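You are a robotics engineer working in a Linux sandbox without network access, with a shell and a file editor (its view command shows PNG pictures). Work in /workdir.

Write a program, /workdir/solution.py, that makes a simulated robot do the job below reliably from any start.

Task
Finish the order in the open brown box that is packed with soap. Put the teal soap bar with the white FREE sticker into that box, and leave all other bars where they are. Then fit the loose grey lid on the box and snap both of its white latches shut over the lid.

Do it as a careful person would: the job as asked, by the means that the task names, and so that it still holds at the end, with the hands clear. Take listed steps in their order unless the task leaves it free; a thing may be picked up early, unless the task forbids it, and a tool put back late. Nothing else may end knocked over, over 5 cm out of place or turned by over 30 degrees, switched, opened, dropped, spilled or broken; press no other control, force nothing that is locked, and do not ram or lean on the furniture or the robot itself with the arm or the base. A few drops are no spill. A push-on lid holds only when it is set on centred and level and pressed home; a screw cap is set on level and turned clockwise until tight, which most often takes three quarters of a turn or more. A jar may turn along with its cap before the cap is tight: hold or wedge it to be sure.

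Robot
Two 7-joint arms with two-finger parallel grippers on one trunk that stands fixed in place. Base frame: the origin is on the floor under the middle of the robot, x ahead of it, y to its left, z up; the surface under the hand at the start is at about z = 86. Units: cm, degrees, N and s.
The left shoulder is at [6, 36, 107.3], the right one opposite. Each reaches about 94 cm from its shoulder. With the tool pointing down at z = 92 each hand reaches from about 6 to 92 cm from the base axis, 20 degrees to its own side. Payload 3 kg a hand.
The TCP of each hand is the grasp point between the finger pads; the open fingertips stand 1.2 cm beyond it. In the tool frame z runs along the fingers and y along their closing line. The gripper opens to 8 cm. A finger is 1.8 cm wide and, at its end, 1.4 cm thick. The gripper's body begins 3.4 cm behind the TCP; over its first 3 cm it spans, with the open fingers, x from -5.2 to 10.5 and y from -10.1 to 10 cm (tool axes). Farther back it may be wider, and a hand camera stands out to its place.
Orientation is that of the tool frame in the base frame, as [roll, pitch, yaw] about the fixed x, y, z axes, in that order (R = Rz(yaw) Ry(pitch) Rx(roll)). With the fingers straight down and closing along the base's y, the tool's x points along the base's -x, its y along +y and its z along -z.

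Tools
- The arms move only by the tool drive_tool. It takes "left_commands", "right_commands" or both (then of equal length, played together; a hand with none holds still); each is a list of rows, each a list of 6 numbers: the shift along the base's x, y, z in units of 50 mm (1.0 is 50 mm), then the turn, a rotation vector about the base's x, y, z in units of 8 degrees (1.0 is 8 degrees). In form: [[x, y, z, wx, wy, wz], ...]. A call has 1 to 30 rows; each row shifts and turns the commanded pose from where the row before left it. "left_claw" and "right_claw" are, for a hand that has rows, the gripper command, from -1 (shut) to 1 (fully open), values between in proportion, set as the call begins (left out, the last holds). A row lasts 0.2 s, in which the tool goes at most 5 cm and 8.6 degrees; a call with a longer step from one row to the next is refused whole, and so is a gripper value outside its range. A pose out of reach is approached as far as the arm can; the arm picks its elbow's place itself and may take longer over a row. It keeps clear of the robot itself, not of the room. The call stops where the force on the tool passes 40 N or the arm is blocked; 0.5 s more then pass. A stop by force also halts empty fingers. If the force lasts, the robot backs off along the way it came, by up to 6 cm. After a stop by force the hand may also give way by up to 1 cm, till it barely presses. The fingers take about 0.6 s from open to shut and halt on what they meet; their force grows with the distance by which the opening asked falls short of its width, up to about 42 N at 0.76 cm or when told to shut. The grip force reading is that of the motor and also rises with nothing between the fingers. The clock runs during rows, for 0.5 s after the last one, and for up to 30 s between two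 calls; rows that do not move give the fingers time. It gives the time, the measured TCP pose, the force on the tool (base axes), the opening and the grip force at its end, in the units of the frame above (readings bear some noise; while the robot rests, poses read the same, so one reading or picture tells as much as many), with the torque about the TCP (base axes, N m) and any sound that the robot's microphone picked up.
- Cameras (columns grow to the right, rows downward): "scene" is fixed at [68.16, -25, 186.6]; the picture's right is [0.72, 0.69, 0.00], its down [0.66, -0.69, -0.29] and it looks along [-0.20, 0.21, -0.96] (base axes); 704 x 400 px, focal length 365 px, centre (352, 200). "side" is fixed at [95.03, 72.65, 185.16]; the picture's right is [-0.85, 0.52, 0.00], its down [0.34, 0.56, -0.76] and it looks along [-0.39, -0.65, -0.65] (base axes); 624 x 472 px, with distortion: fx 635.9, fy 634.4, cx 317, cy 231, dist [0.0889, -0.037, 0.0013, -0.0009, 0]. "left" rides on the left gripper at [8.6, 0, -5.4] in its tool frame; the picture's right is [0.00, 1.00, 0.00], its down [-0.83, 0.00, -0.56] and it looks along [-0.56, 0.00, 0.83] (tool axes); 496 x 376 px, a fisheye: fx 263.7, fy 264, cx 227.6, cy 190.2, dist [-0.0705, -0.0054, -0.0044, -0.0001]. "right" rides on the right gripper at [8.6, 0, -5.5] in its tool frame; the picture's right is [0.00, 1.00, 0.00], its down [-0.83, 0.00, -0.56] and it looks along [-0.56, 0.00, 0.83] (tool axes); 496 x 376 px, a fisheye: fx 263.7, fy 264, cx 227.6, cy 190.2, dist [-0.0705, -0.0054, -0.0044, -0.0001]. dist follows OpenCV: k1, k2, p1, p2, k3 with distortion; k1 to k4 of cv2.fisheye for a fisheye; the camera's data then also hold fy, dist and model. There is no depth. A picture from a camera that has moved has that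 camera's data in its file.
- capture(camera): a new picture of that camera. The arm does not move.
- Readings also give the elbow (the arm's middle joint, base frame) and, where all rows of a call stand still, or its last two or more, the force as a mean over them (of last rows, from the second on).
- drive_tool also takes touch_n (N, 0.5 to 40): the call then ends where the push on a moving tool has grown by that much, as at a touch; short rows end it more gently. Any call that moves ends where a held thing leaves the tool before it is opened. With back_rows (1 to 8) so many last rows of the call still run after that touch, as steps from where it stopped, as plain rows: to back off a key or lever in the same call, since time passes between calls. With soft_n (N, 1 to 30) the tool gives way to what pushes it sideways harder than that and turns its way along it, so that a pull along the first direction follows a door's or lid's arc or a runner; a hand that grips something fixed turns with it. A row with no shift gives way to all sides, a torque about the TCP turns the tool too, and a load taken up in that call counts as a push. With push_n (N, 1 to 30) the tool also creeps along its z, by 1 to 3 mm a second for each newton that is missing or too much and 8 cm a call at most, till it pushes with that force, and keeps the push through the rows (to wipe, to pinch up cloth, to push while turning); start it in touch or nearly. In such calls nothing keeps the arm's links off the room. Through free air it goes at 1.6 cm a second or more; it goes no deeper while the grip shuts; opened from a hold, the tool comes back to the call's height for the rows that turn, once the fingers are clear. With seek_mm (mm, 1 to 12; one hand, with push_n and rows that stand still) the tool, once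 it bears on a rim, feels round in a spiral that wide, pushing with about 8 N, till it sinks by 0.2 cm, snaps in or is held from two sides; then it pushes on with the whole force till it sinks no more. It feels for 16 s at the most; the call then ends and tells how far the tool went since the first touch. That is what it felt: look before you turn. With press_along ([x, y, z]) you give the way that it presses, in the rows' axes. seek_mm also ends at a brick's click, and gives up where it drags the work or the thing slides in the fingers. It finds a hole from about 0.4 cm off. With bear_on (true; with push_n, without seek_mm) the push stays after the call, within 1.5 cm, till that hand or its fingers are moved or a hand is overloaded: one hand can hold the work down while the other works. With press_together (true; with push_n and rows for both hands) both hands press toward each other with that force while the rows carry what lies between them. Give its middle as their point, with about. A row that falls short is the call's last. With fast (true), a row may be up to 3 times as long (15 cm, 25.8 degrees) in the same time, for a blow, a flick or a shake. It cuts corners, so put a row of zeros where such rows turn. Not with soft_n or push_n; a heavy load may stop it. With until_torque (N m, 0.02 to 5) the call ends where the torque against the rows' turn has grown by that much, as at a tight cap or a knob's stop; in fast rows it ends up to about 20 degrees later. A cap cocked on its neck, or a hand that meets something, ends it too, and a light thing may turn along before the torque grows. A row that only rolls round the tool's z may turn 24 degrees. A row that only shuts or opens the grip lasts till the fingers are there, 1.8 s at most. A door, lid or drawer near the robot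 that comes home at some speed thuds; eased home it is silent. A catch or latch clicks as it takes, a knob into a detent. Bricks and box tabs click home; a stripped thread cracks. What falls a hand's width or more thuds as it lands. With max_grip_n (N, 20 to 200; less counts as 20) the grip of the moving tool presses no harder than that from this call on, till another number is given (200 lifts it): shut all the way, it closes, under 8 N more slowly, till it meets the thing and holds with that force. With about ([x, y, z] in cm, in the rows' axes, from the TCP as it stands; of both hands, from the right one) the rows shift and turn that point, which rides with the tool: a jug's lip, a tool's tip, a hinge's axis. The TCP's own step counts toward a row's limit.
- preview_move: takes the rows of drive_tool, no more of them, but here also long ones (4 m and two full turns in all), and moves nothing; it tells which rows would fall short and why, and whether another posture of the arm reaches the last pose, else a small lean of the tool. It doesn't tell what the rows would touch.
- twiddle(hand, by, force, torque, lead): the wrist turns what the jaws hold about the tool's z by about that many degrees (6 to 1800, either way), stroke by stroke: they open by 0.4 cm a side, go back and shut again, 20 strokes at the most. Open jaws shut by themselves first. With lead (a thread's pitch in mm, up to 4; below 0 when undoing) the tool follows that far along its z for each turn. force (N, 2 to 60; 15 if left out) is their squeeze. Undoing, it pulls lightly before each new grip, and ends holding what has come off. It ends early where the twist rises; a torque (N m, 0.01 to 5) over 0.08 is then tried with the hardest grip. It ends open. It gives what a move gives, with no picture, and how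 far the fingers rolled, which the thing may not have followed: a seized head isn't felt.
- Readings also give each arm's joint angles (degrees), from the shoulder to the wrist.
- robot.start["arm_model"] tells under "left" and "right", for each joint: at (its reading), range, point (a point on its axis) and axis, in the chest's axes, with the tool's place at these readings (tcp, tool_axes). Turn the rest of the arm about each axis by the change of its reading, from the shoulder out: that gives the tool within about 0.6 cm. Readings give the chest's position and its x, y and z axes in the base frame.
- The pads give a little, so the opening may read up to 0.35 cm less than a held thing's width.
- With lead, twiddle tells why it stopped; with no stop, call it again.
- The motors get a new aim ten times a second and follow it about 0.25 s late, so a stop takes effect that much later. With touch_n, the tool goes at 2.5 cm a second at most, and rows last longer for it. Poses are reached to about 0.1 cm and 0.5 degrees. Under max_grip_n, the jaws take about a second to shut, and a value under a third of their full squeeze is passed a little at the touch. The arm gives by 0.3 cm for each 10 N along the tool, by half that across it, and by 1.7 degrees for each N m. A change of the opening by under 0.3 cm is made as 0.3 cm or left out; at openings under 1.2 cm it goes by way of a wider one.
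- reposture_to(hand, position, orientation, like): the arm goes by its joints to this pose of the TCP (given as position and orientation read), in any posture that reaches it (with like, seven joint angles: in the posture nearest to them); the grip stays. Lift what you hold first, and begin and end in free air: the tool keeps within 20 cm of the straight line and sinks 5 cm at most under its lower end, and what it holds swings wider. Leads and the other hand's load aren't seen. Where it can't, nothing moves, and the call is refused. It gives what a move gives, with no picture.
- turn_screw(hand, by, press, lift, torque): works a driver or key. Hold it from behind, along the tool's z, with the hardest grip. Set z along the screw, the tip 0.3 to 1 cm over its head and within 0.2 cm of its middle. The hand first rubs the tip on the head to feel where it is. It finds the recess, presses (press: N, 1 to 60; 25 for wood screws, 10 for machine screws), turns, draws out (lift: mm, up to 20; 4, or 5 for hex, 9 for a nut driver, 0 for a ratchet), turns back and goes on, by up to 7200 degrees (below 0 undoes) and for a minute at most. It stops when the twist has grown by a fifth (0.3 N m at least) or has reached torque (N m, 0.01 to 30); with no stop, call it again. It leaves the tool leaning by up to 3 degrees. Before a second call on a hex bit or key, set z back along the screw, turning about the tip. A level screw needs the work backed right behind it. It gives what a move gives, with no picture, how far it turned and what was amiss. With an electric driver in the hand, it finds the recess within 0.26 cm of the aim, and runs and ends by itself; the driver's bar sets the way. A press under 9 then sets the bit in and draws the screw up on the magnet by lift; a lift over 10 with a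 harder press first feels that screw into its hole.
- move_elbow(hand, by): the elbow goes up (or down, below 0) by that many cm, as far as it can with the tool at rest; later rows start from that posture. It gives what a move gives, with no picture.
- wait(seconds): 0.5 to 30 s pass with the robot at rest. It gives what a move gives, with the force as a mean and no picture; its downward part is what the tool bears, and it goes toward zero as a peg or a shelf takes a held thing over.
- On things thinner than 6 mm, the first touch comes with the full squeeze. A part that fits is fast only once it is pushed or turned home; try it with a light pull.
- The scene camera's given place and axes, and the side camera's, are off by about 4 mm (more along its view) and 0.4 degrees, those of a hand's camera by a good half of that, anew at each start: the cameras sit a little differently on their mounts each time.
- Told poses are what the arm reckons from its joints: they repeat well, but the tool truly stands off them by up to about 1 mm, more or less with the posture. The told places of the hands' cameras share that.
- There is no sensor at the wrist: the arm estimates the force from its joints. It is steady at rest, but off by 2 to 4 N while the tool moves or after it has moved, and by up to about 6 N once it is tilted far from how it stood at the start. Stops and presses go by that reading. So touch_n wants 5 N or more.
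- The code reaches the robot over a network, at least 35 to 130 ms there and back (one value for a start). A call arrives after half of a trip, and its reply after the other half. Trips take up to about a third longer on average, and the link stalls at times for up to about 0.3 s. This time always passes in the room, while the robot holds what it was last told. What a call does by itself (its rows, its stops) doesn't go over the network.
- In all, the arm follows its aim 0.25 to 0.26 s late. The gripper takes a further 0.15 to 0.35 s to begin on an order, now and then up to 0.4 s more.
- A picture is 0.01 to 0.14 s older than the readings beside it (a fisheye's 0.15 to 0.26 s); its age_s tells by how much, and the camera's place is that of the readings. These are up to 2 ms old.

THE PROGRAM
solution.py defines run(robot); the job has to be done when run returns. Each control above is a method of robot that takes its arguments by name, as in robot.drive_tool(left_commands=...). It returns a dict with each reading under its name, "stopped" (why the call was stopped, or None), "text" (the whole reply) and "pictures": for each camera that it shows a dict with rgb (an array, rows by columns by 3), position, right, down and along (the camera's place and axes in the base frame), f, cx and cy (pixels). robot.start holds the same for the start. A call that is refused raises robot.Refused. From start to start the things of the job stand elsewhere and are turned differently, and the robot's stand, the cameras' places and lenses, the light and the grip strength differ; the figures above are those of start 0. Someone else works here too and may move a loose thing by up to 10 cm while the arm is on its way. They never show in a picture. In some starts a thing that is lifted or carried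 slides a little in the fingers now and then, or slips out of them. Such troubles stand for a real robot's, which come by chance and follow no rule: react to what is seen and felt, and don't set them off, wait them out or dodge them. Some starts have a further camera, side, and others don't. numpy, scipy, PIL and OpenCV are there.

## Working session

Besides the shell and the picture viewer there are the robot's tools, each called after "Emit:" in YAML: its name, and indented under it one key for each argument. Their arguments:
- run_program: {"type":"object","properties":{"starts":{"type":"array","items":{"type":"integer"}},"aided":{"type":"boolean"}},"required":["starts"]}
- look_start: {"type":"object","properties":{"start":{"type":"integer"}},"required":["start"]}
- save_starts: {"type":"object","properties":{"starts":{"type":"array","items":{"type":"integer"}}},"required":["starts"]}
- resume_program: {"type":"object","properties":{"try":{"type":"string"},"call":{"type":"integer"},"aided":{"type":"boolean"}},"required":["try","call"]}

Start 0 reads:
clock: 0.0
left_position: [59.14, 19.34, 125.55]
left_orientation: [180.0, 0.0, -180.0]
left_wrist_force: [0.0, 0.0, 0.0]
left_torque: [0.0, 0.0, 0.0]
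left_opening: 8.0
left_grip_force: 0.1
left_joint angles: [12.4, 0.1, 5.0, 91.2, 0.0, 88.6, 17.4]
left_elbow: [13.91, 33.51, 138.89]
right_position: [57.71, -31.06, 128.02]
right_orientation: [179.9, 0.1, 180.0]
right_wrist_force: [0.0, 0.0, 0.0]
right_torque: [0.0, 0.0, 0.0]
right_opening: 8.0
right_grip_force: 0.0
right_joint angles: [4.0, -6.0, 1.3, 94.7, 0.2, 91.3, 5.3]
right_elbow: [10.92, -35.52, 139.59]
chest position: [0.01, 0.0, 107.29]
chest axes: [[1.0, -0.0002, 0.0], [0.0002, 1.0, 0.0], [0.0, 0.0, 1.0]]
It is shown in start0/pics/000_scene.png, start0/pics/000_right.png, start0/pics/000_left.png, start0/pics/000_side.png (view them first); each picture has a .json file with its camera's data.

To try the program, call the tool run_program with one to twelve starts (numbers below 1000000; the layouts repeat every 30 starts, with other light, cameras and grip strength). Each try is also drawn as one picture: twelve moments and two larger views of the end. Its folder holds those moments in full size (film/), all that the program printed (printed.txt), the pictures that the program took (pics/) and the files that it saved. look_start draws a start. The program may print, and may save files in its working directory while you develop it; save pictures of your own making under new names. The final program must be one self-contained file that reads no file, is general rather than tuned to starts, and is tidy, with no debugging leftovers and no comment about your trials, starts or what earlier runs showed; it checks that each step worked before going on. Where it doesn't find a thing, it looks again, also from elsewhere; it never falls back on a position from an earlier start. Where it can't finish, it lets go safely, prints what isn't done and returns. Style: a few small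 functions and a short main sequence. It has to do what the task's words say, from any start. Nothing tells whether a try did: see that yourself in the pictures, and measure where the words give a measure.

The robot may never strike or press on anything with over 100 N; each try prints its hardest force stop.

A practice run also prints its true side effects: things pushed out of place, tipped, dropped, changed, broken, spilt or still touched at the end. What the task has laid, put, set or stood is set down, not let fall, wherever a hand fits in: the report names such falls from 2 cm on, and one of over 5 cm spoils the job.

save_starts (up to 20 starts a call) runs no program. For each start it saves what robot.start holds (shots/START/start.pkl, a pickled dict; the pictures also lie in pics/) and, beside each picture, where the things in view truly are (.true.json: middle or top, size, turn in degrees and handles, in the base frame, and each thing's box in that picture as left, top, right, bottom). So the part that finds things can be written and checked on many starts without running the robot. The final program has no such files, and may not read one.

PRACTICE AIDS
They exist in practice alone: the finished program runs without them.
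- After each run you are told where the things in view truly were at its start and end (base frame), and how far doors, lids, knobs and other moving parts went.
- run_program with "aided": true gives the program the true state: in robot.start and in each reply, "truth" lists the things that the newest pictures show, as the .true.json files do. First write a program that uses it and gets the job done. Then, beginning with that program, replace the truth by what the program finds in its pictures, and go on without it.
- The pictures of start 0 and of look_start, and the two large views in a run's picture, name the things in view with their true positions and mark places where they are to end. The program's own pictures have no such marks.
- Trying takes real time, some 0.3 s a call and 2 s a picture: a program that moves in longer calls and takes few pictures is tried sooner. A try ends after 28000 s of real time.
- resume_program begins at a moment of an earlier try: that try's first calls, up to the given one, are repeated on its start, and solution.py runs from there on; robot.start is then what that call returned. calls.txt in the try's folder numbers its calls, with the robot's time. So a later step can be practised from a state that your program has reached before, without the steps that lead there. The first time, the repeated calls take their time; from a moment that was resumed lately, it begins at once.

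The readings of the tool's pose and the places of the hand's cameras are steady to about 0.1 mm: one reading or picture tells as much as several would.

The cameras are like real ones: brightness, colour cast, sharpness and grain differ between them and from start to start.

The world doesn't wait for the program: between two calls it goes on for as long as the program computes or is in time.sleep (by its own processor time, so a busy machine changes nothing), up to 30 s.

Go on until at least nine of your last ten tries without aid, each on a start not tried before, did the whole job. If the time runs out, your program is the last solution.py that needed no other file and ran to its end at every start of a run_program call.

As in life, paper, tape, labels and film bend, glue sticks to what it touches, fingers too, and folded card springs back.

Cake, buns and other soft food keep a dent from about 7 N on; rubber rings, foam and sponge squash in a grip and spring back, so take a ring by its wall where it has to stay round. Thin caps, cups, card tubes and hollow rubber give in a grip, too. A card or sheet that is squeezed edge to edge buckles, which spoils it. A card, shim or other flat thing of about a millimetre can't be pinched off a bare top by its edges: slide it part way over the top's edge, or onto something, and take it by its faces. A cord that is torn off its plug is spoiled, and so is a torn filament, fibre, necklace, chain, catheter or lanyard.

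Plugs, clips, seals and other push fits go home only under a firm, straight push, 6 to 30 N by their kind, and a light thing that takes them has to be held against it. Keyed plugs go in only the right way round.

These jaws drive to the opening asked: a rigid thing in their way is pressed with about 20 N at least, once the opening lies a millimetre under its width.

```bash
cd /workdir; ls -laR . | head -50; cat start0/pics/*.json; nproc; python3 -c "import cv2, scipy, numpy; print(cv2.__version__, scipy.__version__, numpy.__version__)"; pip list 2>/dev/null
```

```text
.:
total 16
drwxr-xr-x  4 agent agent 4096 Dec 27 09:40 .
drwxr-xr-x 22 root  root  4096 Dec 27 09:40 ..
drwxr-xr-x  2 agent agent 4096 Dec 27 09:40 pics
drwxr-xr-x  3 agent agent 4096 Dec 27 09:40 start0

./pics:
total 8
drwxr-xr-x 2 agent agent 4096 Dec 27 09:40 .
drwxr-xr-x 4 agent agent 4096 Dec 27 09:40 ..

./start0:
total 12
drwxr-xr-x 3 agent agent 4096 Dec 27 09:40 .
drwxr-xr-x 4 agent agent 4096 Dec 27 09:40 ..
drwxr-xr-x 2 agent agent 4096 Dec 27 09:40 pics

./start0/pics:
total 1372
drwxr-xr-x 2 agent agent   4096 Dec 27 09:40 .
drwxr-xr-x 3 agent agent   4096 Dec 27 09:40 ..
-rw-r--r-- 1 agent agent    268 Jan  1  1970 000_left.json
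-rw-r--r-- 1 agent agent 263825 Jan  1  1970 000_left.png
-rw-r--r-- 1 agent agent    272 Jan  1  1970 000_right.json
-rw-r--r-- 1 agent agent 262577 Jan  1  1970 000_right.png
-rw-r--r-- 1 agent agent    194 Jan  1  1970 000_scene.json
-rw-r--r-- 1 agent agent 443399 Jan  1  1970 000_scene.png
-rw-r--r-- 1 agent agent    273 Jan  1  1970 000_side.json
-rw-r--r-- 1 agent agent 398818 Jan  1  1970 000_side.png
{"position": [50.67, 19.26, 130.93], "right": [0.0, 1.0, 0.0012], "down": [0.8266, -0.0007, 0.5628], "along": [0.5628, 0.001, -0.8266], "f": 263.7, "cx": 227.6, "cy": 190.2, "fy": 264.0, "dist": [-0.0705, -0.0054, -0.0044, -0.0001], "model": "fisheye", "age_s": 0.227}{"position": [49.13, -31.08, 133.5], "right": [0.0005, 1.0, 0.0024], "down": [0.8262, -0.0018, 0.5634], "along": [0.5634, 0.0016, -0.8262], "f": 263.7, "cx": 227.6, "cy": 190.2, "fy": 264.0, "dist": [-0.0705, -0.0054, -0.0044, -0.0001], "model": "fisheye", "age_s": 0.222}{"position": [68.16, -25.0, 186.6], "right": [0.7211, 0.6928, 0.0], "down": [0.6627, -0.6898, -0.2915], "along": [-0.2019, 0.2102, -0.9566], "f": 365.4, "cx": 352.0, "cy": 200.0, "age_s": 0.127}{"position": [95.03, 72.65, 185.16], "right": [-0.8548, 0.519, 0.0], "down": [0.3386, 0.5577, -0.7578], "along": [-0.3933, -0.6478, -0.6525], "f": 635.9, "cx": 317.0, "cy": 231.0, "fy": 634.4, "dist": [0.0889, -0.037, 0.0013, -0.0009, 0], "model": "radial", "age_s": 0.067}2
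4.12.0 1.16.1 2.3.5
```

View /workdir/start0/pics/000_scene.png

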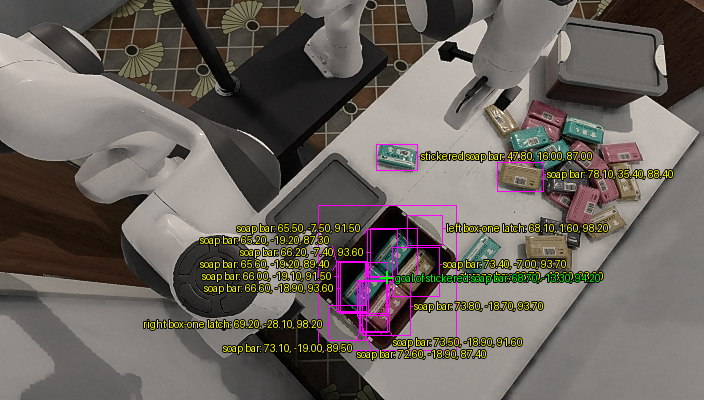

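View /workdir/start0/pics/000_side.png

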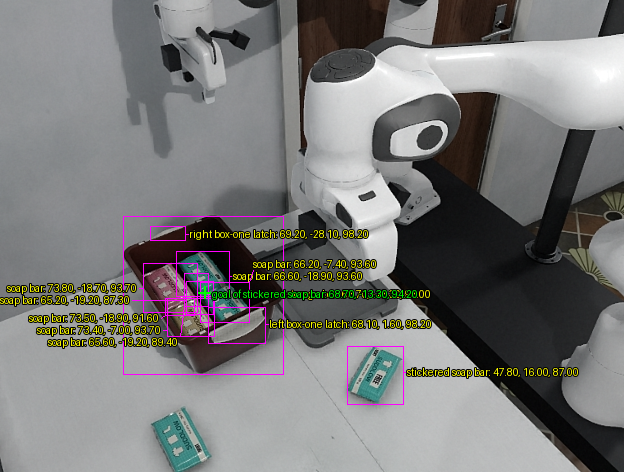

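View /workdir/start0/pics/000_left.png

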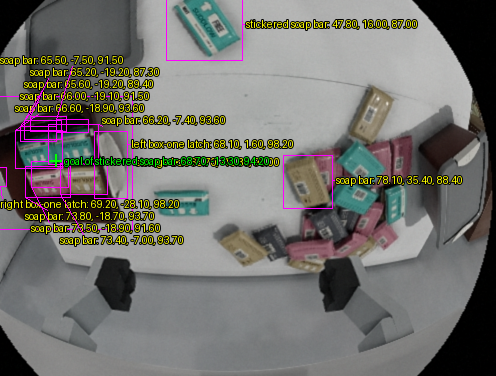

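View /workdir/start0/pics/000_right.png

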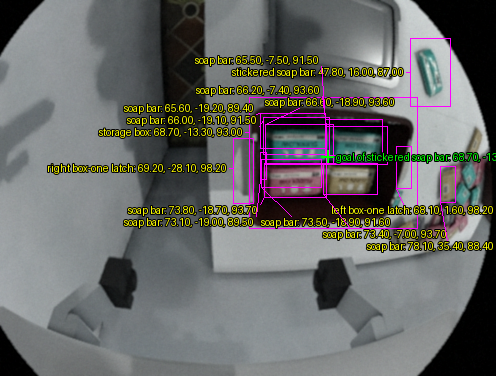

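Emit:
save_starts:
  starts: [0,1,2,3,4,5,6,7,8,9,10,11,12,13,14,15,16,17,18,19]

```text
shots/0: start.pkl, pics/000_scene.true.json, pics/000_right.true.json, pics/000_left.true.json, pics/000_side.true.json
shots/1: start.pkl, pics/000_scene.true.json, pics/000_right.true.json, pics/000_left.true.json, pics/000_side.true.json
shots/2: start.pkl, pics/000_scene.true.json, pics/000_right.true.json, pics/000_left.true.json, pics/000_side.true.json
shots/3: start.pkl, pics/000_scene.true.json, pics/000_right.true.json, pics/000_left.true.json, pics/000_side.true.json
shots/4: start.pkl, pics/000_scene.true.json, pics/000_right.true.json, pics/000_left.true.json, pics/000_side.true.json
shots/5: start.pkl, pics/000_scene.true.json, pics/000_right.true.json, pics/000_left.true.json, pics/000_side.true.json
shots/6: start.pkl, pics/000_scene.true.json, pics/000_right.true.json, pics/000_left.true.json, pics/000_side.true.json
shots/7: start.pkl, pics/000_scene.true.json, pics/000_right.true.json, pics/000_left.true.json, pics/000_side.true.json
shots/8: start.pkl, pics/000_scene.true.json, pics/000_right.true.json, pics/000_left.true.json, pics/000_side.true.json
shots/9: start.pkl, pics/000_scene.true.json, pics/000_right.true.json, pics/000_left.true.json, pics/000_side.true.json
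shots/10: start.pkl, pics/000_scene.true.json, pics/000_right.true.json, pics/000_left.true.json, pics/000_side.true.json
shots/11: start.pkl, pics/000_scene.true.json, pics/000_right.true.json, pics/000_left.true.json, pics/000_side.true.json
shots/12: start.pkl, pics/000_scene.true.json, pics/000_right.true.json, pics/000_left.true.json, pics/000_side.true.json
shots/13: start.pkl, pics/000_scene.true.json, pics/000_right.true.json, pics/000_left.true.json, pics/000_side.true.json
shots/14: start.pkl, pics/000_scene.true.json, pics/000_right.true.json, pics/000_left.true.json, pics/000_side.true.json
shots/15: start.pkl, pics/000_scene.true.json, pics/000_right.true.json, pics/000_left.true.json, pics/000_side.true.json
shots/16: start.pkl, pics/000_scene.true.json, pics/000_right.true.json, pics/000_left.true.json, pics/000_side.true.json
shots/17: start.pkl, pics/000_scene.true.json, pics/000_right.true.json, pics/000_left.true.json, pics/000_side.true.json
shots/18: start.pkl, pics/000_scene.true.json, pics/000_right.true.json, pics/000_left.true.json, pics/000_side.true.json
shots/19: start.pkl, pics/000_scene.true.json, pics/000_right.true.json, pics/000_left.true.json, pics/000_side.true.json
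```

```bash
cd /workdir; ls shots/0/pics; python3 - <<'E'
import pickle, json
s=pickle.load(open('shots/0/start.pkl','rb'))
for k,v in s.items():
    if k=='pictures':
        for c,p in v.items(): print(c,{a:(b.shape if a=='rgb' else b) for a,b in p.items()})
    else: print(k,':',v)
for c in ['scene','left','right','side']:
    print(c); print(open(f'shots/0/pics/000_{c}.true.json').read())
E
```

```text
000_left.json
000_left.png
000_left.true.json
000_right.json
000_right.png
000_right.true.json
000_scene.json
000_scene.png
000_scene.true.json
000_side.json
000_side.png
000_side.true.json
stopped : None
text : clock: 0.0
left_position: [59.14, 19.34, 125.55]
left_orientation: [180.0, 0.0, -180.0]
left_wrist_force: [0.0, 0.0, 0.0]
left_torque: [0.0, 0.0, 0.0]
left_opening: 8.0
left_grip_force: 0.1
left_joint angles: [12.4, 0.1, 5.0, 91.2, 0.0, 88.6, 17.4]
left_elbow: [13.91, 33.51, 138.89]
right_position: [57.71, -31.06, 128.02]
right_orientation: [179.9, 0.1, 180.0]
right_wrist_force: [0.0, 0.0, 0.0]
right_torque: [0.0, 0.0, 0.0]
right_opening: 8.0
right_grip_force: 0.0
right_joint angles: [4.0, -6.0, 1.3, 94.7, 0.2, 91.3, 5.3]
right_elbow: [10.92, -35.52, 139.59]
chest position: [0.01, 0.0, 107.29]
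chest axes: [[1.0, -0.0002, 0.0], [0.0002, 1.0, 0.0], [0.0, 0.0, 1.0]]
clock : 0.0
left_position : [59.14, 19.34, 125.55]
left_orientation : [180.0, 0.0, -180.0]
left_wrist_force : [0.0, 0.0, 0.0]
left_torque : [0.0, 0.0, 0.0]
left_opening : 8.0
left_grip_force : 0.1
left_joint angles : [12.4, 0.1, 5.0, 91.2, 0.0, 88.6, 17.4]
left_elbow : [13.91, 33.51, 138.89]
right_position : [57.71, -31.06, 128.02]
right_orientation : [179.9, 0.1, 180.0]
right_wrist_force : [0.0, 0.0, 0.0]
right_torque : [0.0, 0.0, 0.0]
right_opening : 8.0
right_grip_force : 0.0
right_joint angles : [4.0, -6.0, 1.3, 94.7, 0.2, 91.3, 5.3]
right_elbow : [10.92, -35.52, 139.59]
chest position : [0.01, 0.0, 107.29]
chest axes : [[1.0, -0.0002, 0.0], [0.0002, 1.0, 0.0], [0.0, 0.0, 1.0]]
scene {'position': array([ 68.16, -25.  , 186.6 ]), 'right': array([0.7211, 0.6928, 0.    ]), 'down': array([ 0.6627, -0.6898, -0.2915]), 'along': array([-0.2019,  0.2102, -0.9566]), 'f': 365.4, 'cx': 352.0, 'cy': 200.0, 'age_s': 0.127, 'rgb': (400, 704, 3)}
right {'position': array([ 49.13, -31.08, 133.5 ]), 'right': array([5.0e-04, 1.0e+00, 2.4e-03]), 'down': array([ 0.8262, -0.0018,  0.5634]), 'along': array([ 0.5634,  0.0016, -0.8262]), 'f': 263.7, 'cx': 227.6, 'cy': 190.2, 'fy': 264.0, 'dist': array([-0.0705, -0.0054, -0.0044, -0.0001]), 'model': 'fisheye', 'age_s': 0.222, 'rgb': (376, 496, 3)}
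left {'position': array([ 50.67,  19.26, 130.93]), 'right': array([0.    , 1.    , 0.0012]), 'down': array([ 8.266e-01, -7.000e-04,  5.628e-01]), 'along': array([ 0.5628,  0.001 , -0.8266]), 'f': 263.7, 'cx': 227.6, 'cy': 190.2, 'fy': 264.0, 'dist': array([-0.0705, -0.0054, -0.0044, -0.0001]), 'model': 'fisheye', 'age_s': 0.227, 'rgb': (376, 496, 3)}
side {'position': array([ 95.03,  72.65, 185.16]), 'right': array([-0.8548,  0.519 ,  0.    ]), 'down': array([ 0.3386,  0.5577, -0.7578]), 'along': array([-0.3933, -0.6478, -0.6525]), 'f': 635.9, 'cx': 317.0, 'cy': 231.0, 'fy': 634.4, 'dist': array([ 0.0889, -0.037 ,  0.0013, -0.0009,  0.    ]), 'model': 'radial', 'age_s': 0.067, 'rgb': (472, 624, 3)}
arm_model : {'left': {'at': [12.41, 0.12, 4.98, 91.22, -0.03, 88.64, 17.42], 'range': [[-164.0, 164.0], [-99.0, 99.0], [-164.0, 164.0], [6.0, 174.0], [-164.0, 164.0], [-33.0, 179.0], [-209.0, 119.0]], 'point': [[6.0, 36.0, 0.0], [6.0, 36.0, 0.0], [6.07, 35.99, 31.6], [13.94, 33.52, 31.58], [50.76, 21.99, 38.93], [50.76, 21.99, 38.93], [59.16, 19.36, 28.23]], 'axis': [[0.0, 0.0, -1.0], [0.215, 0.9766, 0.0], [-0.0021, 0.0005, -1.0], [0.2989, 0.9543, -0.0002], [-0.954, 0.2988, 0.0235], [0.2989, 0.9543, 0.0004], [-0.0003, -0.0003, 1.0]], 'slides': [False, False, False, False, False, False, False], 'tcp': [59.16, 19.36, 18.23], 'tool_axes': [[-1.0, -0.0005, -0.0003], [-0.0005, 1.0, 0.0003], [0.0003, 0.0003, -1.0]]}, 'right': {'at': [4.0, -5.97, 1.32, 94.66, 0.22, 91.25, 5.33], 'range': [[-164.0, 164.0], [-99.0, 99.0], [-164.0, 164.0], [6.0, 174.0], [-164.0, 164.0], [-33.0, 179.0], [-209.0, 119.0]], 'point': [[6.0, -36.0, 0.0], [6.0, -36.0, 0.0], [2.72, -36.23, 31.43], [10.89, -35.47, 32.29], [48.92, -31.91, 41.41], [48.92, -31.91, 41.41], [57.7, -31.07, 30.72]], 'axis': [[0.0, 0.0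, 1.0], [-0.0698, 0.9976, 0.0], [-0.1038, -0.0073, 0.9946], [-0.0926, 0.9957, -0.0024], [0.9954, 0.0927, 0.0228], [-0.0927, 0.9957, 0.0014], [0.0009, 0.0015, -1.0]], 'slides': [False, False, False, False, False, False, False], 'tcp': [57.7, -31.06, 20.72], 'tool_axes': [[-1.0, 0.0001, -0.0009], [0.0001, 1.0, 0.0015], [0.0009, 0.0015, -1.0]]}}
scene
{"time_s": 0.0, "things": [{"name": "stickered soap bar", "centre": [47.8, 16.0, 87.0], "size": [11.5, 6.1, 2.1], "yaw": 30.0, "tilt": 0, "foot_top_z": [86.0, 88.1], "box": [376, 144, 417, 170]}, {"name": "storage box", "centre": [68.7, -13.3, 93.0], "size": [28.7, 21.1, 14.0], "yaw": -88.0, "tilt": 0, "foot_top_z": [86.0, 100.0], "box": [318, 205, 456, 350]}, {"name": "left box-one latch", "centre": [68.1, 1.6, 98.2], "handles": [[68.0, 3.0, 98.0]], "moves": "turns", "axis": [-1.0, -0.04, 0.0], "pivot": [68.1, 1.0, 99.1], "now": 170.0, "shut_open": [0.0, 170.0], "box": [407, 215, 442, 245]}, {"name": "right box-one latch", "centre": [69.2, -28.1, 98.2], "handles": [[69.3, -29.6, 98.0]], "moves": "turns", "axis": [1.0, 0.04, 0.0], "pivot": [69.2, -27.5, 99.1], "now": 170.0, "shut_open": [0.0, 170.0], "box": [329, 305, 366, 340]}, {"name": "soap bar", "centre": [66.6, -18.9, 93.6], "size": [11.5, 6.1, 2.1], "yaw": -87.0, "tilt": 0, "foot_top_z": [92.6, 94.7], "box": [340, 262, 387, 313]}, {"name": "soap bar", "centre": [66.0, -19.1, 91.5], "size": [11.5, 6.1, 2.1], "yaw": -88.0, "tilt": 0, "foot_top_z": [90.5, 92.6], "box": [338, 262, 368, 312]}, {"name": "soap bar", "centre": [73.8, -18.7, 93.7], "size": [11.5, 6.1, 2.1], "yaw": -86.0, "tilt": 0, "foot_top_z": [92.6, 94.7], "box": [362, 281, 410, 335]}, {"name": "soap bar", "centre": [65.6, -19.2, 89.4], "size": [11.5, 6.1, 2.1], "yaw": -88.0, "tilt": 0, "foot_top_z": [88.4, 90.5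], "box": [336, 261, 366, 311]}, {"name": "soap bar", "centre": [73.5, -18.9, 91.6], "size": [11.5, 6.1, 2.1], "yaw": -87.0, "tilt": 0, "foot_top_z": [90.5, 92.6], "box": [360, 281, 389, 331]}, {"name": "soap bar", "centre": [66.2, -7.4, 93.6], "size": [11.5, 6.1, 2.1], "yaw": -88.0, "tilt": 0, "foot_top_z": [92.6, 94.7], "box": [370, 228, 417, 277]}, {"name": "soap bar", "centre": [65.2, -19.2, 87.3], "size": [11.5, 6.1, 2.1], "yaw": -88.0, "tilt": 0, "foot_top_z": [86.3, 88.4], "box": [336, 261, 365, 305]}, {"name": "soap bar", "centre": [73.1, -19.0, 89.5], "size": [11.5, 6.1, 2.1], "yaw": -87.0, "tilt": 0, "foot_top_z": [88.4, 90.5], "box": [359, 281, 387, 332]}, {"name": "soap bar", "centre": [73.4, -7.0, 93.7], "size": [11.5, 6.1, 2.1], "yaw": -89.0, "tilt": 0, "foot_top_z": [92.6, 94.7], "box": [392, 247, 439, 296]}, {"name": "soap bar", "centre": [65.5, -7.5, 91.5], "size": [11.5, 6.1, 2.1], "yaw": -88.0, "tilt": 0, "foot_top_z": [90.5, 92.6], "box": [367, 229, 397, 276]}, {"name": "soap bar", "centre": [78.1, 35.4, 88.4], "size": [11.5, 6.1, 2.1], "yaw": -150.0, "tilt": 158, "foot_top_z": [85.8, 91.1], "box": [497, 162, 543, 191]}, {"name": "soap bar", "centre": [72.6, -18.9, 87.4], "size": [11.5, 6.1, 2.1], "yaw": -86.0, "tilt": 0, "foot_top_z": [86.3, 88.4], "box": [357, 280, 386, 315]}]}
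left
{"time_s": 0.0, "things": [{"name": "stickered soap bar", "centre": [47.8, 16.0, 87.0], "size": [11.5, 6.1, 2.1], "yaw": 30.0, "tilt": 0, "foot_top_z": [86.0, 88.1], "box": [166, -12, 242, 60]}, {"name": "storage box", "centre": [68.7, -13.3, 93.0], "size": [28.7, 21.1, 14.0], "yaw": -88.0, "tilt": 0, "foot_top_z": [86.0, 100.0], "box": [-12, 96, 132, 229]}, {"name": "left box-one latch", "centre": [68.1, 1.6, 98.2], "handles": [[68.0, 3.0, 98.0]], "moves": "turns", "axis": [-1.0, -0.04, 0.0], "pivot": [68.1, 1.0, 99.1], "now": 170.0, "shut_open": [0.0, 170.0], "box": [94, 131, 127, 198]}, {"name": "right box-one latch", "centre": [69.2, -28.1, 98.2], "handles": [[69.3, -29.6, 98.0]], "moves": "turns", "axis": [1.0, 0.04, 0.0], "pivot": [69.2, -27.5, 99.1], "now": 170.0, "shut_open": [0.0, 170.0], "box": [-2, 167, 6, 186]}, {"name": "soap bar", "centre": [66.6, -18.9, 93.6], "size": [11.5, 6.1, 2.1], "yaw": -87.0, "tilt": 0, "foot_top_z": [92.6, 94.7], "box": [15, 130, 62, 168]}, {"name": "soap bar", "centre": [66.0, -19.1, 91.5], "size": [11.5, 6.1, 2.1], "yaw": -88.0, "tilt": 0, "foot_top_z": [90.5, 92.6], "box": [20, 126, 56, 141]}, {"name": "soap bar", "centre": [73.8, -18.7, 93.7], "size": [11.5, 6.1, 2.1], "yaw": -86.0, "tilt": 0, "foot_top_z": [92.6, 94.7], "box": [25, 166, 70, 197]}, {"name": "soap bar", "centre": [65.6, -19.2, 89.4], "size": [11.5, 6.1, 2.1], "yaw": -88.0, "tilt": 0, "foot_top_z": [88.4, 90.5], "box": [24, 120, 61, 139]}, {"name": "soap bar", "centre": [73.5, -18.9, 91.6], "size": [11.5, 6.1, 2.1], "yaw": -87.0, "tilt": 0, "foot_top_z": [90.5, 92.6], "box": [31, 161, 68, 187]}, {"name": "soap bar", "centre": [66.2, -7.4, 93.6], "size": [11.5, 6.1, 2.1], "yaw": -88.0, "tilt": 0, "foot_top_z": [92.6, 94.7], "box": [48, 124, 98, 164]}, {"name":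 "soap bar", "centre": [65.2, -19.2, 87.3], "size": [11.5, 6.1, 2.1], "yaw": -88.0, "tilt": 0, "foot_top_z": [86.3, 88.4], "box": [30, 116, 66, 131]}, {"name": "soap bar", "centre": [73.1, -19.0, 89.5], "size": [11.5, 6.1, 2.1], "yaw": -87.0, "tilt": 0, "foot_top_z": [88.4, 90.5]}, {"name": "soap bar", "centre": [73.4, -7.0, 93.7], "size": [11.5, 6.1, 2.1], "yaw": -89.0, "tilt": 0, "foot_top_z": [92.6, 94.7], "box": [60, 163, 107, 194]}, {"name": "soap bar", "centre": [65.5, -7.5, 91.5], "size": [11.5, 6.1, 2.1], "yaw": -88.0, "tilt": 0, "foot_top_z": [90.5, 92.6], "box": [56, 119, 88, 132]}, {"name": "soap bar", "centre": [78.1, 35.4, 88.4], "size": [11.5, 6.1, 2.1], "yaw": -150.0, "tilt": 158, "foot_top_z": [85.8, 91.1], "box": [283, 155, 332, 208]}, {"name": "soap bar", "centre": [72.6, -18.9, 87.4], "size": [11.5, 6.1, 2.1], "yaw": -86.0, "tilt": 0, "foot_top_z": [86.3, 88.4]}]}
right
{"time_s": 0.0, "things": [{"name": "stickered soap bar", "centre": [47.8, 16.0, 87.0], "size": [11.5, 6.1, 2.1], "yaw": 30.0, "tilt": 0, "foot_top_z": [86.0, 88.1], "box": [410, 38, 450, 106]}, {"name": "storage box", "centre": [68.7, -13.3, 93.0], "size": [28.7, 21.1, 14.0], "yaw": -88.0, "tilt": 0, "foot_top_z": [86.0, 100.0], "box": [249, 97, 417, 228]}, {"name": "left box-one latch", "centre": [68.1, 1.6, 98.2], "handles": [[68.0, 3.0, 98.0]], "moves": "turns", "axis": [-1.0, -0.04, 0.0], "pivot": [68.1, 1.0, 99.1], "now": 170.0, "shut_open": [0.0, 170.0], "box": [396, 146, 411, 188]}, {"name": "right box-one latch", "centre": [69.2, -28.1, 98.2], "handles": [[69.3, -29.6, 98.0]], "moves": "turns", "axis": [1.0, 0.04, 0.0], "pivot": [69.2, -27.5, 99.1], "now": 170.0, "shut_open": [0.0, 170.0], "box": [233, 138, 253, 203]}, {"name": "soap bar", "centre": [66.6, -18.9, 93.6], "size":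 [11.5, 6.1, 2.1], "yaw": -87.0, "tilt": 0, "foot_top_z": [92.6, 94.7], "box": [265, 124, 333, 164]}, {"name": "soap bar", "centre": [66.0, -19.1, 91.5], "size": [11.5, 6.1, 2.1], "yaw": -88.0, "tilt": 0, "foot_top_z": [90.5, 92.6], "box": [263, 117, 329, 154]}, {"name": "soap bar", "centre": [73.8, -18.7, 93.7], "size": [11.5, 6.1, 2.1], "yaw": -86.0, "tilt": 0, "foot_top_z": [92.6, 94.7], "box": [264, 163, 326, 197]}, {"name": "soap bar", "centre": [65.6, -19.2, 89.4], "size": [11.5, 6.1, 2.1], "yaw": -88.0, "tilt": 0, "foot_top_z": [88.4, 90.5], "box": [260, 113, 325, 148]}, {"name": "soap bar", "centre": [73.5, -18.9, 91.6], "size": [11.5, 6.1, 2.1], "yaw": -87.0, "tilt": 0, "foot_top_z": [90.5, 92.6], "box": [261, 159, 321, 187]}, {"name": "soap bar", "centre": [66.2, -7.4, 93.6], "size": [11.5, 6.1, 2.1], "yaw": -88.0, "tilt": 0, "foot_top_z": [92.6, 94.7], "box": [326, 126, 387, 164]}, {"name": "soap bar", "centre": [65.2, -19.2, 87.3], "size": [11.5, 6.1, 2.1], "yaw": -88.0, "tilt": 0, "foot_top_z": [86.3, 88.4]}, {"name": "soap bar", "centre": [73.1, -19.0, 89.5], "size": [11.5, 6.1, 2.1], "yaw": -87.0, "tilt": 0, "foot_top_z": [88.4, 90.5], "box": [260, 152, 266, 179]}, {"name": "soap bar", "centre": [73.4, -7.0, 93.7], "size": [11.5, 6.1, 2.1], "yaw": -89.0, "tilt": 0, "foot_top_z": [92.6, 94.7], "box": [323, 163, 377, 194]}, {"name": "soap bar", "centre": [65.5, -7.5, 91.5], "size": [11.5, 6.1, 2.1], "yaw": -88.0, "tilt": 0, "foot_top_z": [90.5, 92.6], "box": [325, 119, 382, 155]}, {"name": "soap bar", "centre": [78.1, 35.4, 88.4], "size": [11.5, 6.1, 2.1], "yaw": -150.0, "tilt": 158, "foot_top_z": [85.8, 91.1], "box": [440, 166, 455, 202]}, {"name": "soap bar", "centre": [72.6, -18.9, 87.4], "size": [11.5, 6.1, 2.1], "yaw": -86.0, "tilt": 0, "foot_top_z": [86.3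, 88.4]}]}
side
{"time_s": 0.0, "things": [{"name": "stickered soap bar", "centre": [47.8, 16.0, 87.0], "size": [11.5, 6.1, 2.1], "yaw": 30.0, "tilt": 0, "foot_top_z": [86.0, 88.1], "box": [347, 346, 403, 404]}, {"name": "storage box", "centre": [68.7, -13.3, 93.0], "size": [28.7, 21.1, 14.0], "yaw": -88.0, "tilt": 0, "foot_top_z": [86.0, 100.0], "box": [123, 216, 283, 374]}, {"name": "left box-one latch", "centre": [68.1, 1.6, 98.2], "handles": [[68.0, 3.0, 98.0]], "moves": "turns", "axis": [-1.0, -0.04, 0.0], "pivot": [68.1, 1.0, 99.1], "now": 170.0, "shut_open": [0.0, 170.0], "box": [208, 307, 265, 343]}, {"name": "right box-one latch", "centre": [69.2, -28.1, 98.2], "handles": [[69.3, -29.6, 98.0]], "moves": "turns", "axis": [1.0, 0.04, 0.0], "pivot": [69.2, -27.5, 99.1], "now": 170.0, "shut_open": [0.0, 170.0], "box": [150, 226, 185, 240]}, {"name": "soap bar", "centre": [66.6, -18.9, 93.6], "size": [11.5, 6.1, 2.1], "yaw": -87.0, "tilt": 0, "foot_top_z": [92.6, 94.7], "box": [176, 251, 229, 296]}, {"name": "soap bar", "centre": [66.0, -19.1, 91.5], "size": [11.5, 6.1, 2.1], "yaw": -88.0, "tilt": 0, "foot_top_z": [90.5, 92.6]}, {"name": "soap bar", "centre": [73.8, -18.7, 93.7], "size": [11.5, 6.1, 2.1], "yaw": -86.0, "tilt": 0, "foot_top_z": [92.6, 94.7], "box": [143, 263, 197, 312]}, {"name": "soap bar", "centre": [65.6, -19.2, 89.4], "size": [11.5, 6.1, 2.1], "yaw": -88.0, "tilt": 0, "foot_top_z": [88.4, 90.5], "box": [184, 273, 208, 306]}, {"name": "soap bar", "centre": [73.5, -18.9, 91.6], "size": [11.5, 6.1, 2.1], "yaw": -87.0, "tilt": 0, "foot_top_z": [90.5, 92.6], "box": [165, 298, 194, 315]}, {"name": "soap bar", "centre": [66.2, -7.4, 93.6], "size": [11.5, 6.1, 2.1], "yaw": -88.0, "tilt": 0, "foot_top_z": [92.6, 94.7], "box": [200, 282, 249, 322]}, {"name":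 "soap bar", "centre": [65.2, -19.2, 87.3], "size": [11.5, 6.1, 2.1], "yaw": -88.0, "tilt": 0, "foot_top_z": [86.3, 88.4], "box": [186, 281, 213, 314]}, {"name": "soap bar", "centre": [73.1, -19.0, 89.5], "size": [11.5, 6.1, 2.1], "yaw": -87.0, "tilt": 0, "foot_top_z": [88.4, 90.5]}, {"name": "soap bar", "centre": [73.4, -7.0, 93.7], "size": [11.5, 6.1, 2.1], "yaw": -89.0, "tilt": 0, "foot_top_z": [92.6, 94.7], "box": [167, 298, 214, 336]}, {"name": "soap bar", "centre": [65.5, -7.5, 91.5], "size": [11.5, 6.1, 2.1], "yaw": -88.0, "tilt": 0, "foot_top_z": [90.5, 92.6]}, {"name": "soap bar", "centre": [78.1, 35.4, 88.4], "size": [11.5, 6.1, 2.1], "yaw": -150.0, "tilt": 158, "foot_top_z": [85.8, 91.1]}, {"name": "soap bar", "centre": [72.6, -18.9, 87.4], "size": [11.5, 6.1, 2.1], "yaw": -86.0, "tilt": 0, "foot_top_z": [86.3, 88.4]}]}
```

Emit:
save_starts:
  starts: [20,21,22,23,24,25,26,27,28,29]

```text
shots/20: start.pkl, pics/000_scene.true.json, pics/000_right.true.json, pics/000_left.true.json, pics/000_side.true.json
shots/21: start.pkl, pics/000_scene.true.json, pics/000_right.true.json, pics/000_left.true.json, pics/000_side.true.json
shots/22: start.pkl, pics/000_scene.true.json, pics/000_right.true.json, pics/000_left.true.json, pics/000_side.true.json
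shots/23: start.pkl, pics/000_scene.true.json, pics/000_right.true.json, pics/000_left.true.json, pics/000_side.true.json
shots/24: start.pkl, pics/000_scene.true.json, pics/000_right.true.json, pics/000_left.true.json, pics/000_side.true.json
shots/25: start.pkl, pics/000_scene.true.json, pics/000_right.true.json, pics/000_left.true.json, pics/000_side.true.json
shots/26: start.pkl, 
shots/27: start.pkl, pics/000_scene.true.json, pics/000_right.true.json, pics/000_left.true.json, pics/000_side.true.json
shots/28: start.pkl, pics/000_scene.true.json, pics/000_right.true.json, pics/000_left.true.json, pics/000_side.true.json
shots/29: start.pkl, pics/000_scene.true.json, pics/000_right.true.json, pics/000_left.true.json, pics/000_side.true.json
```

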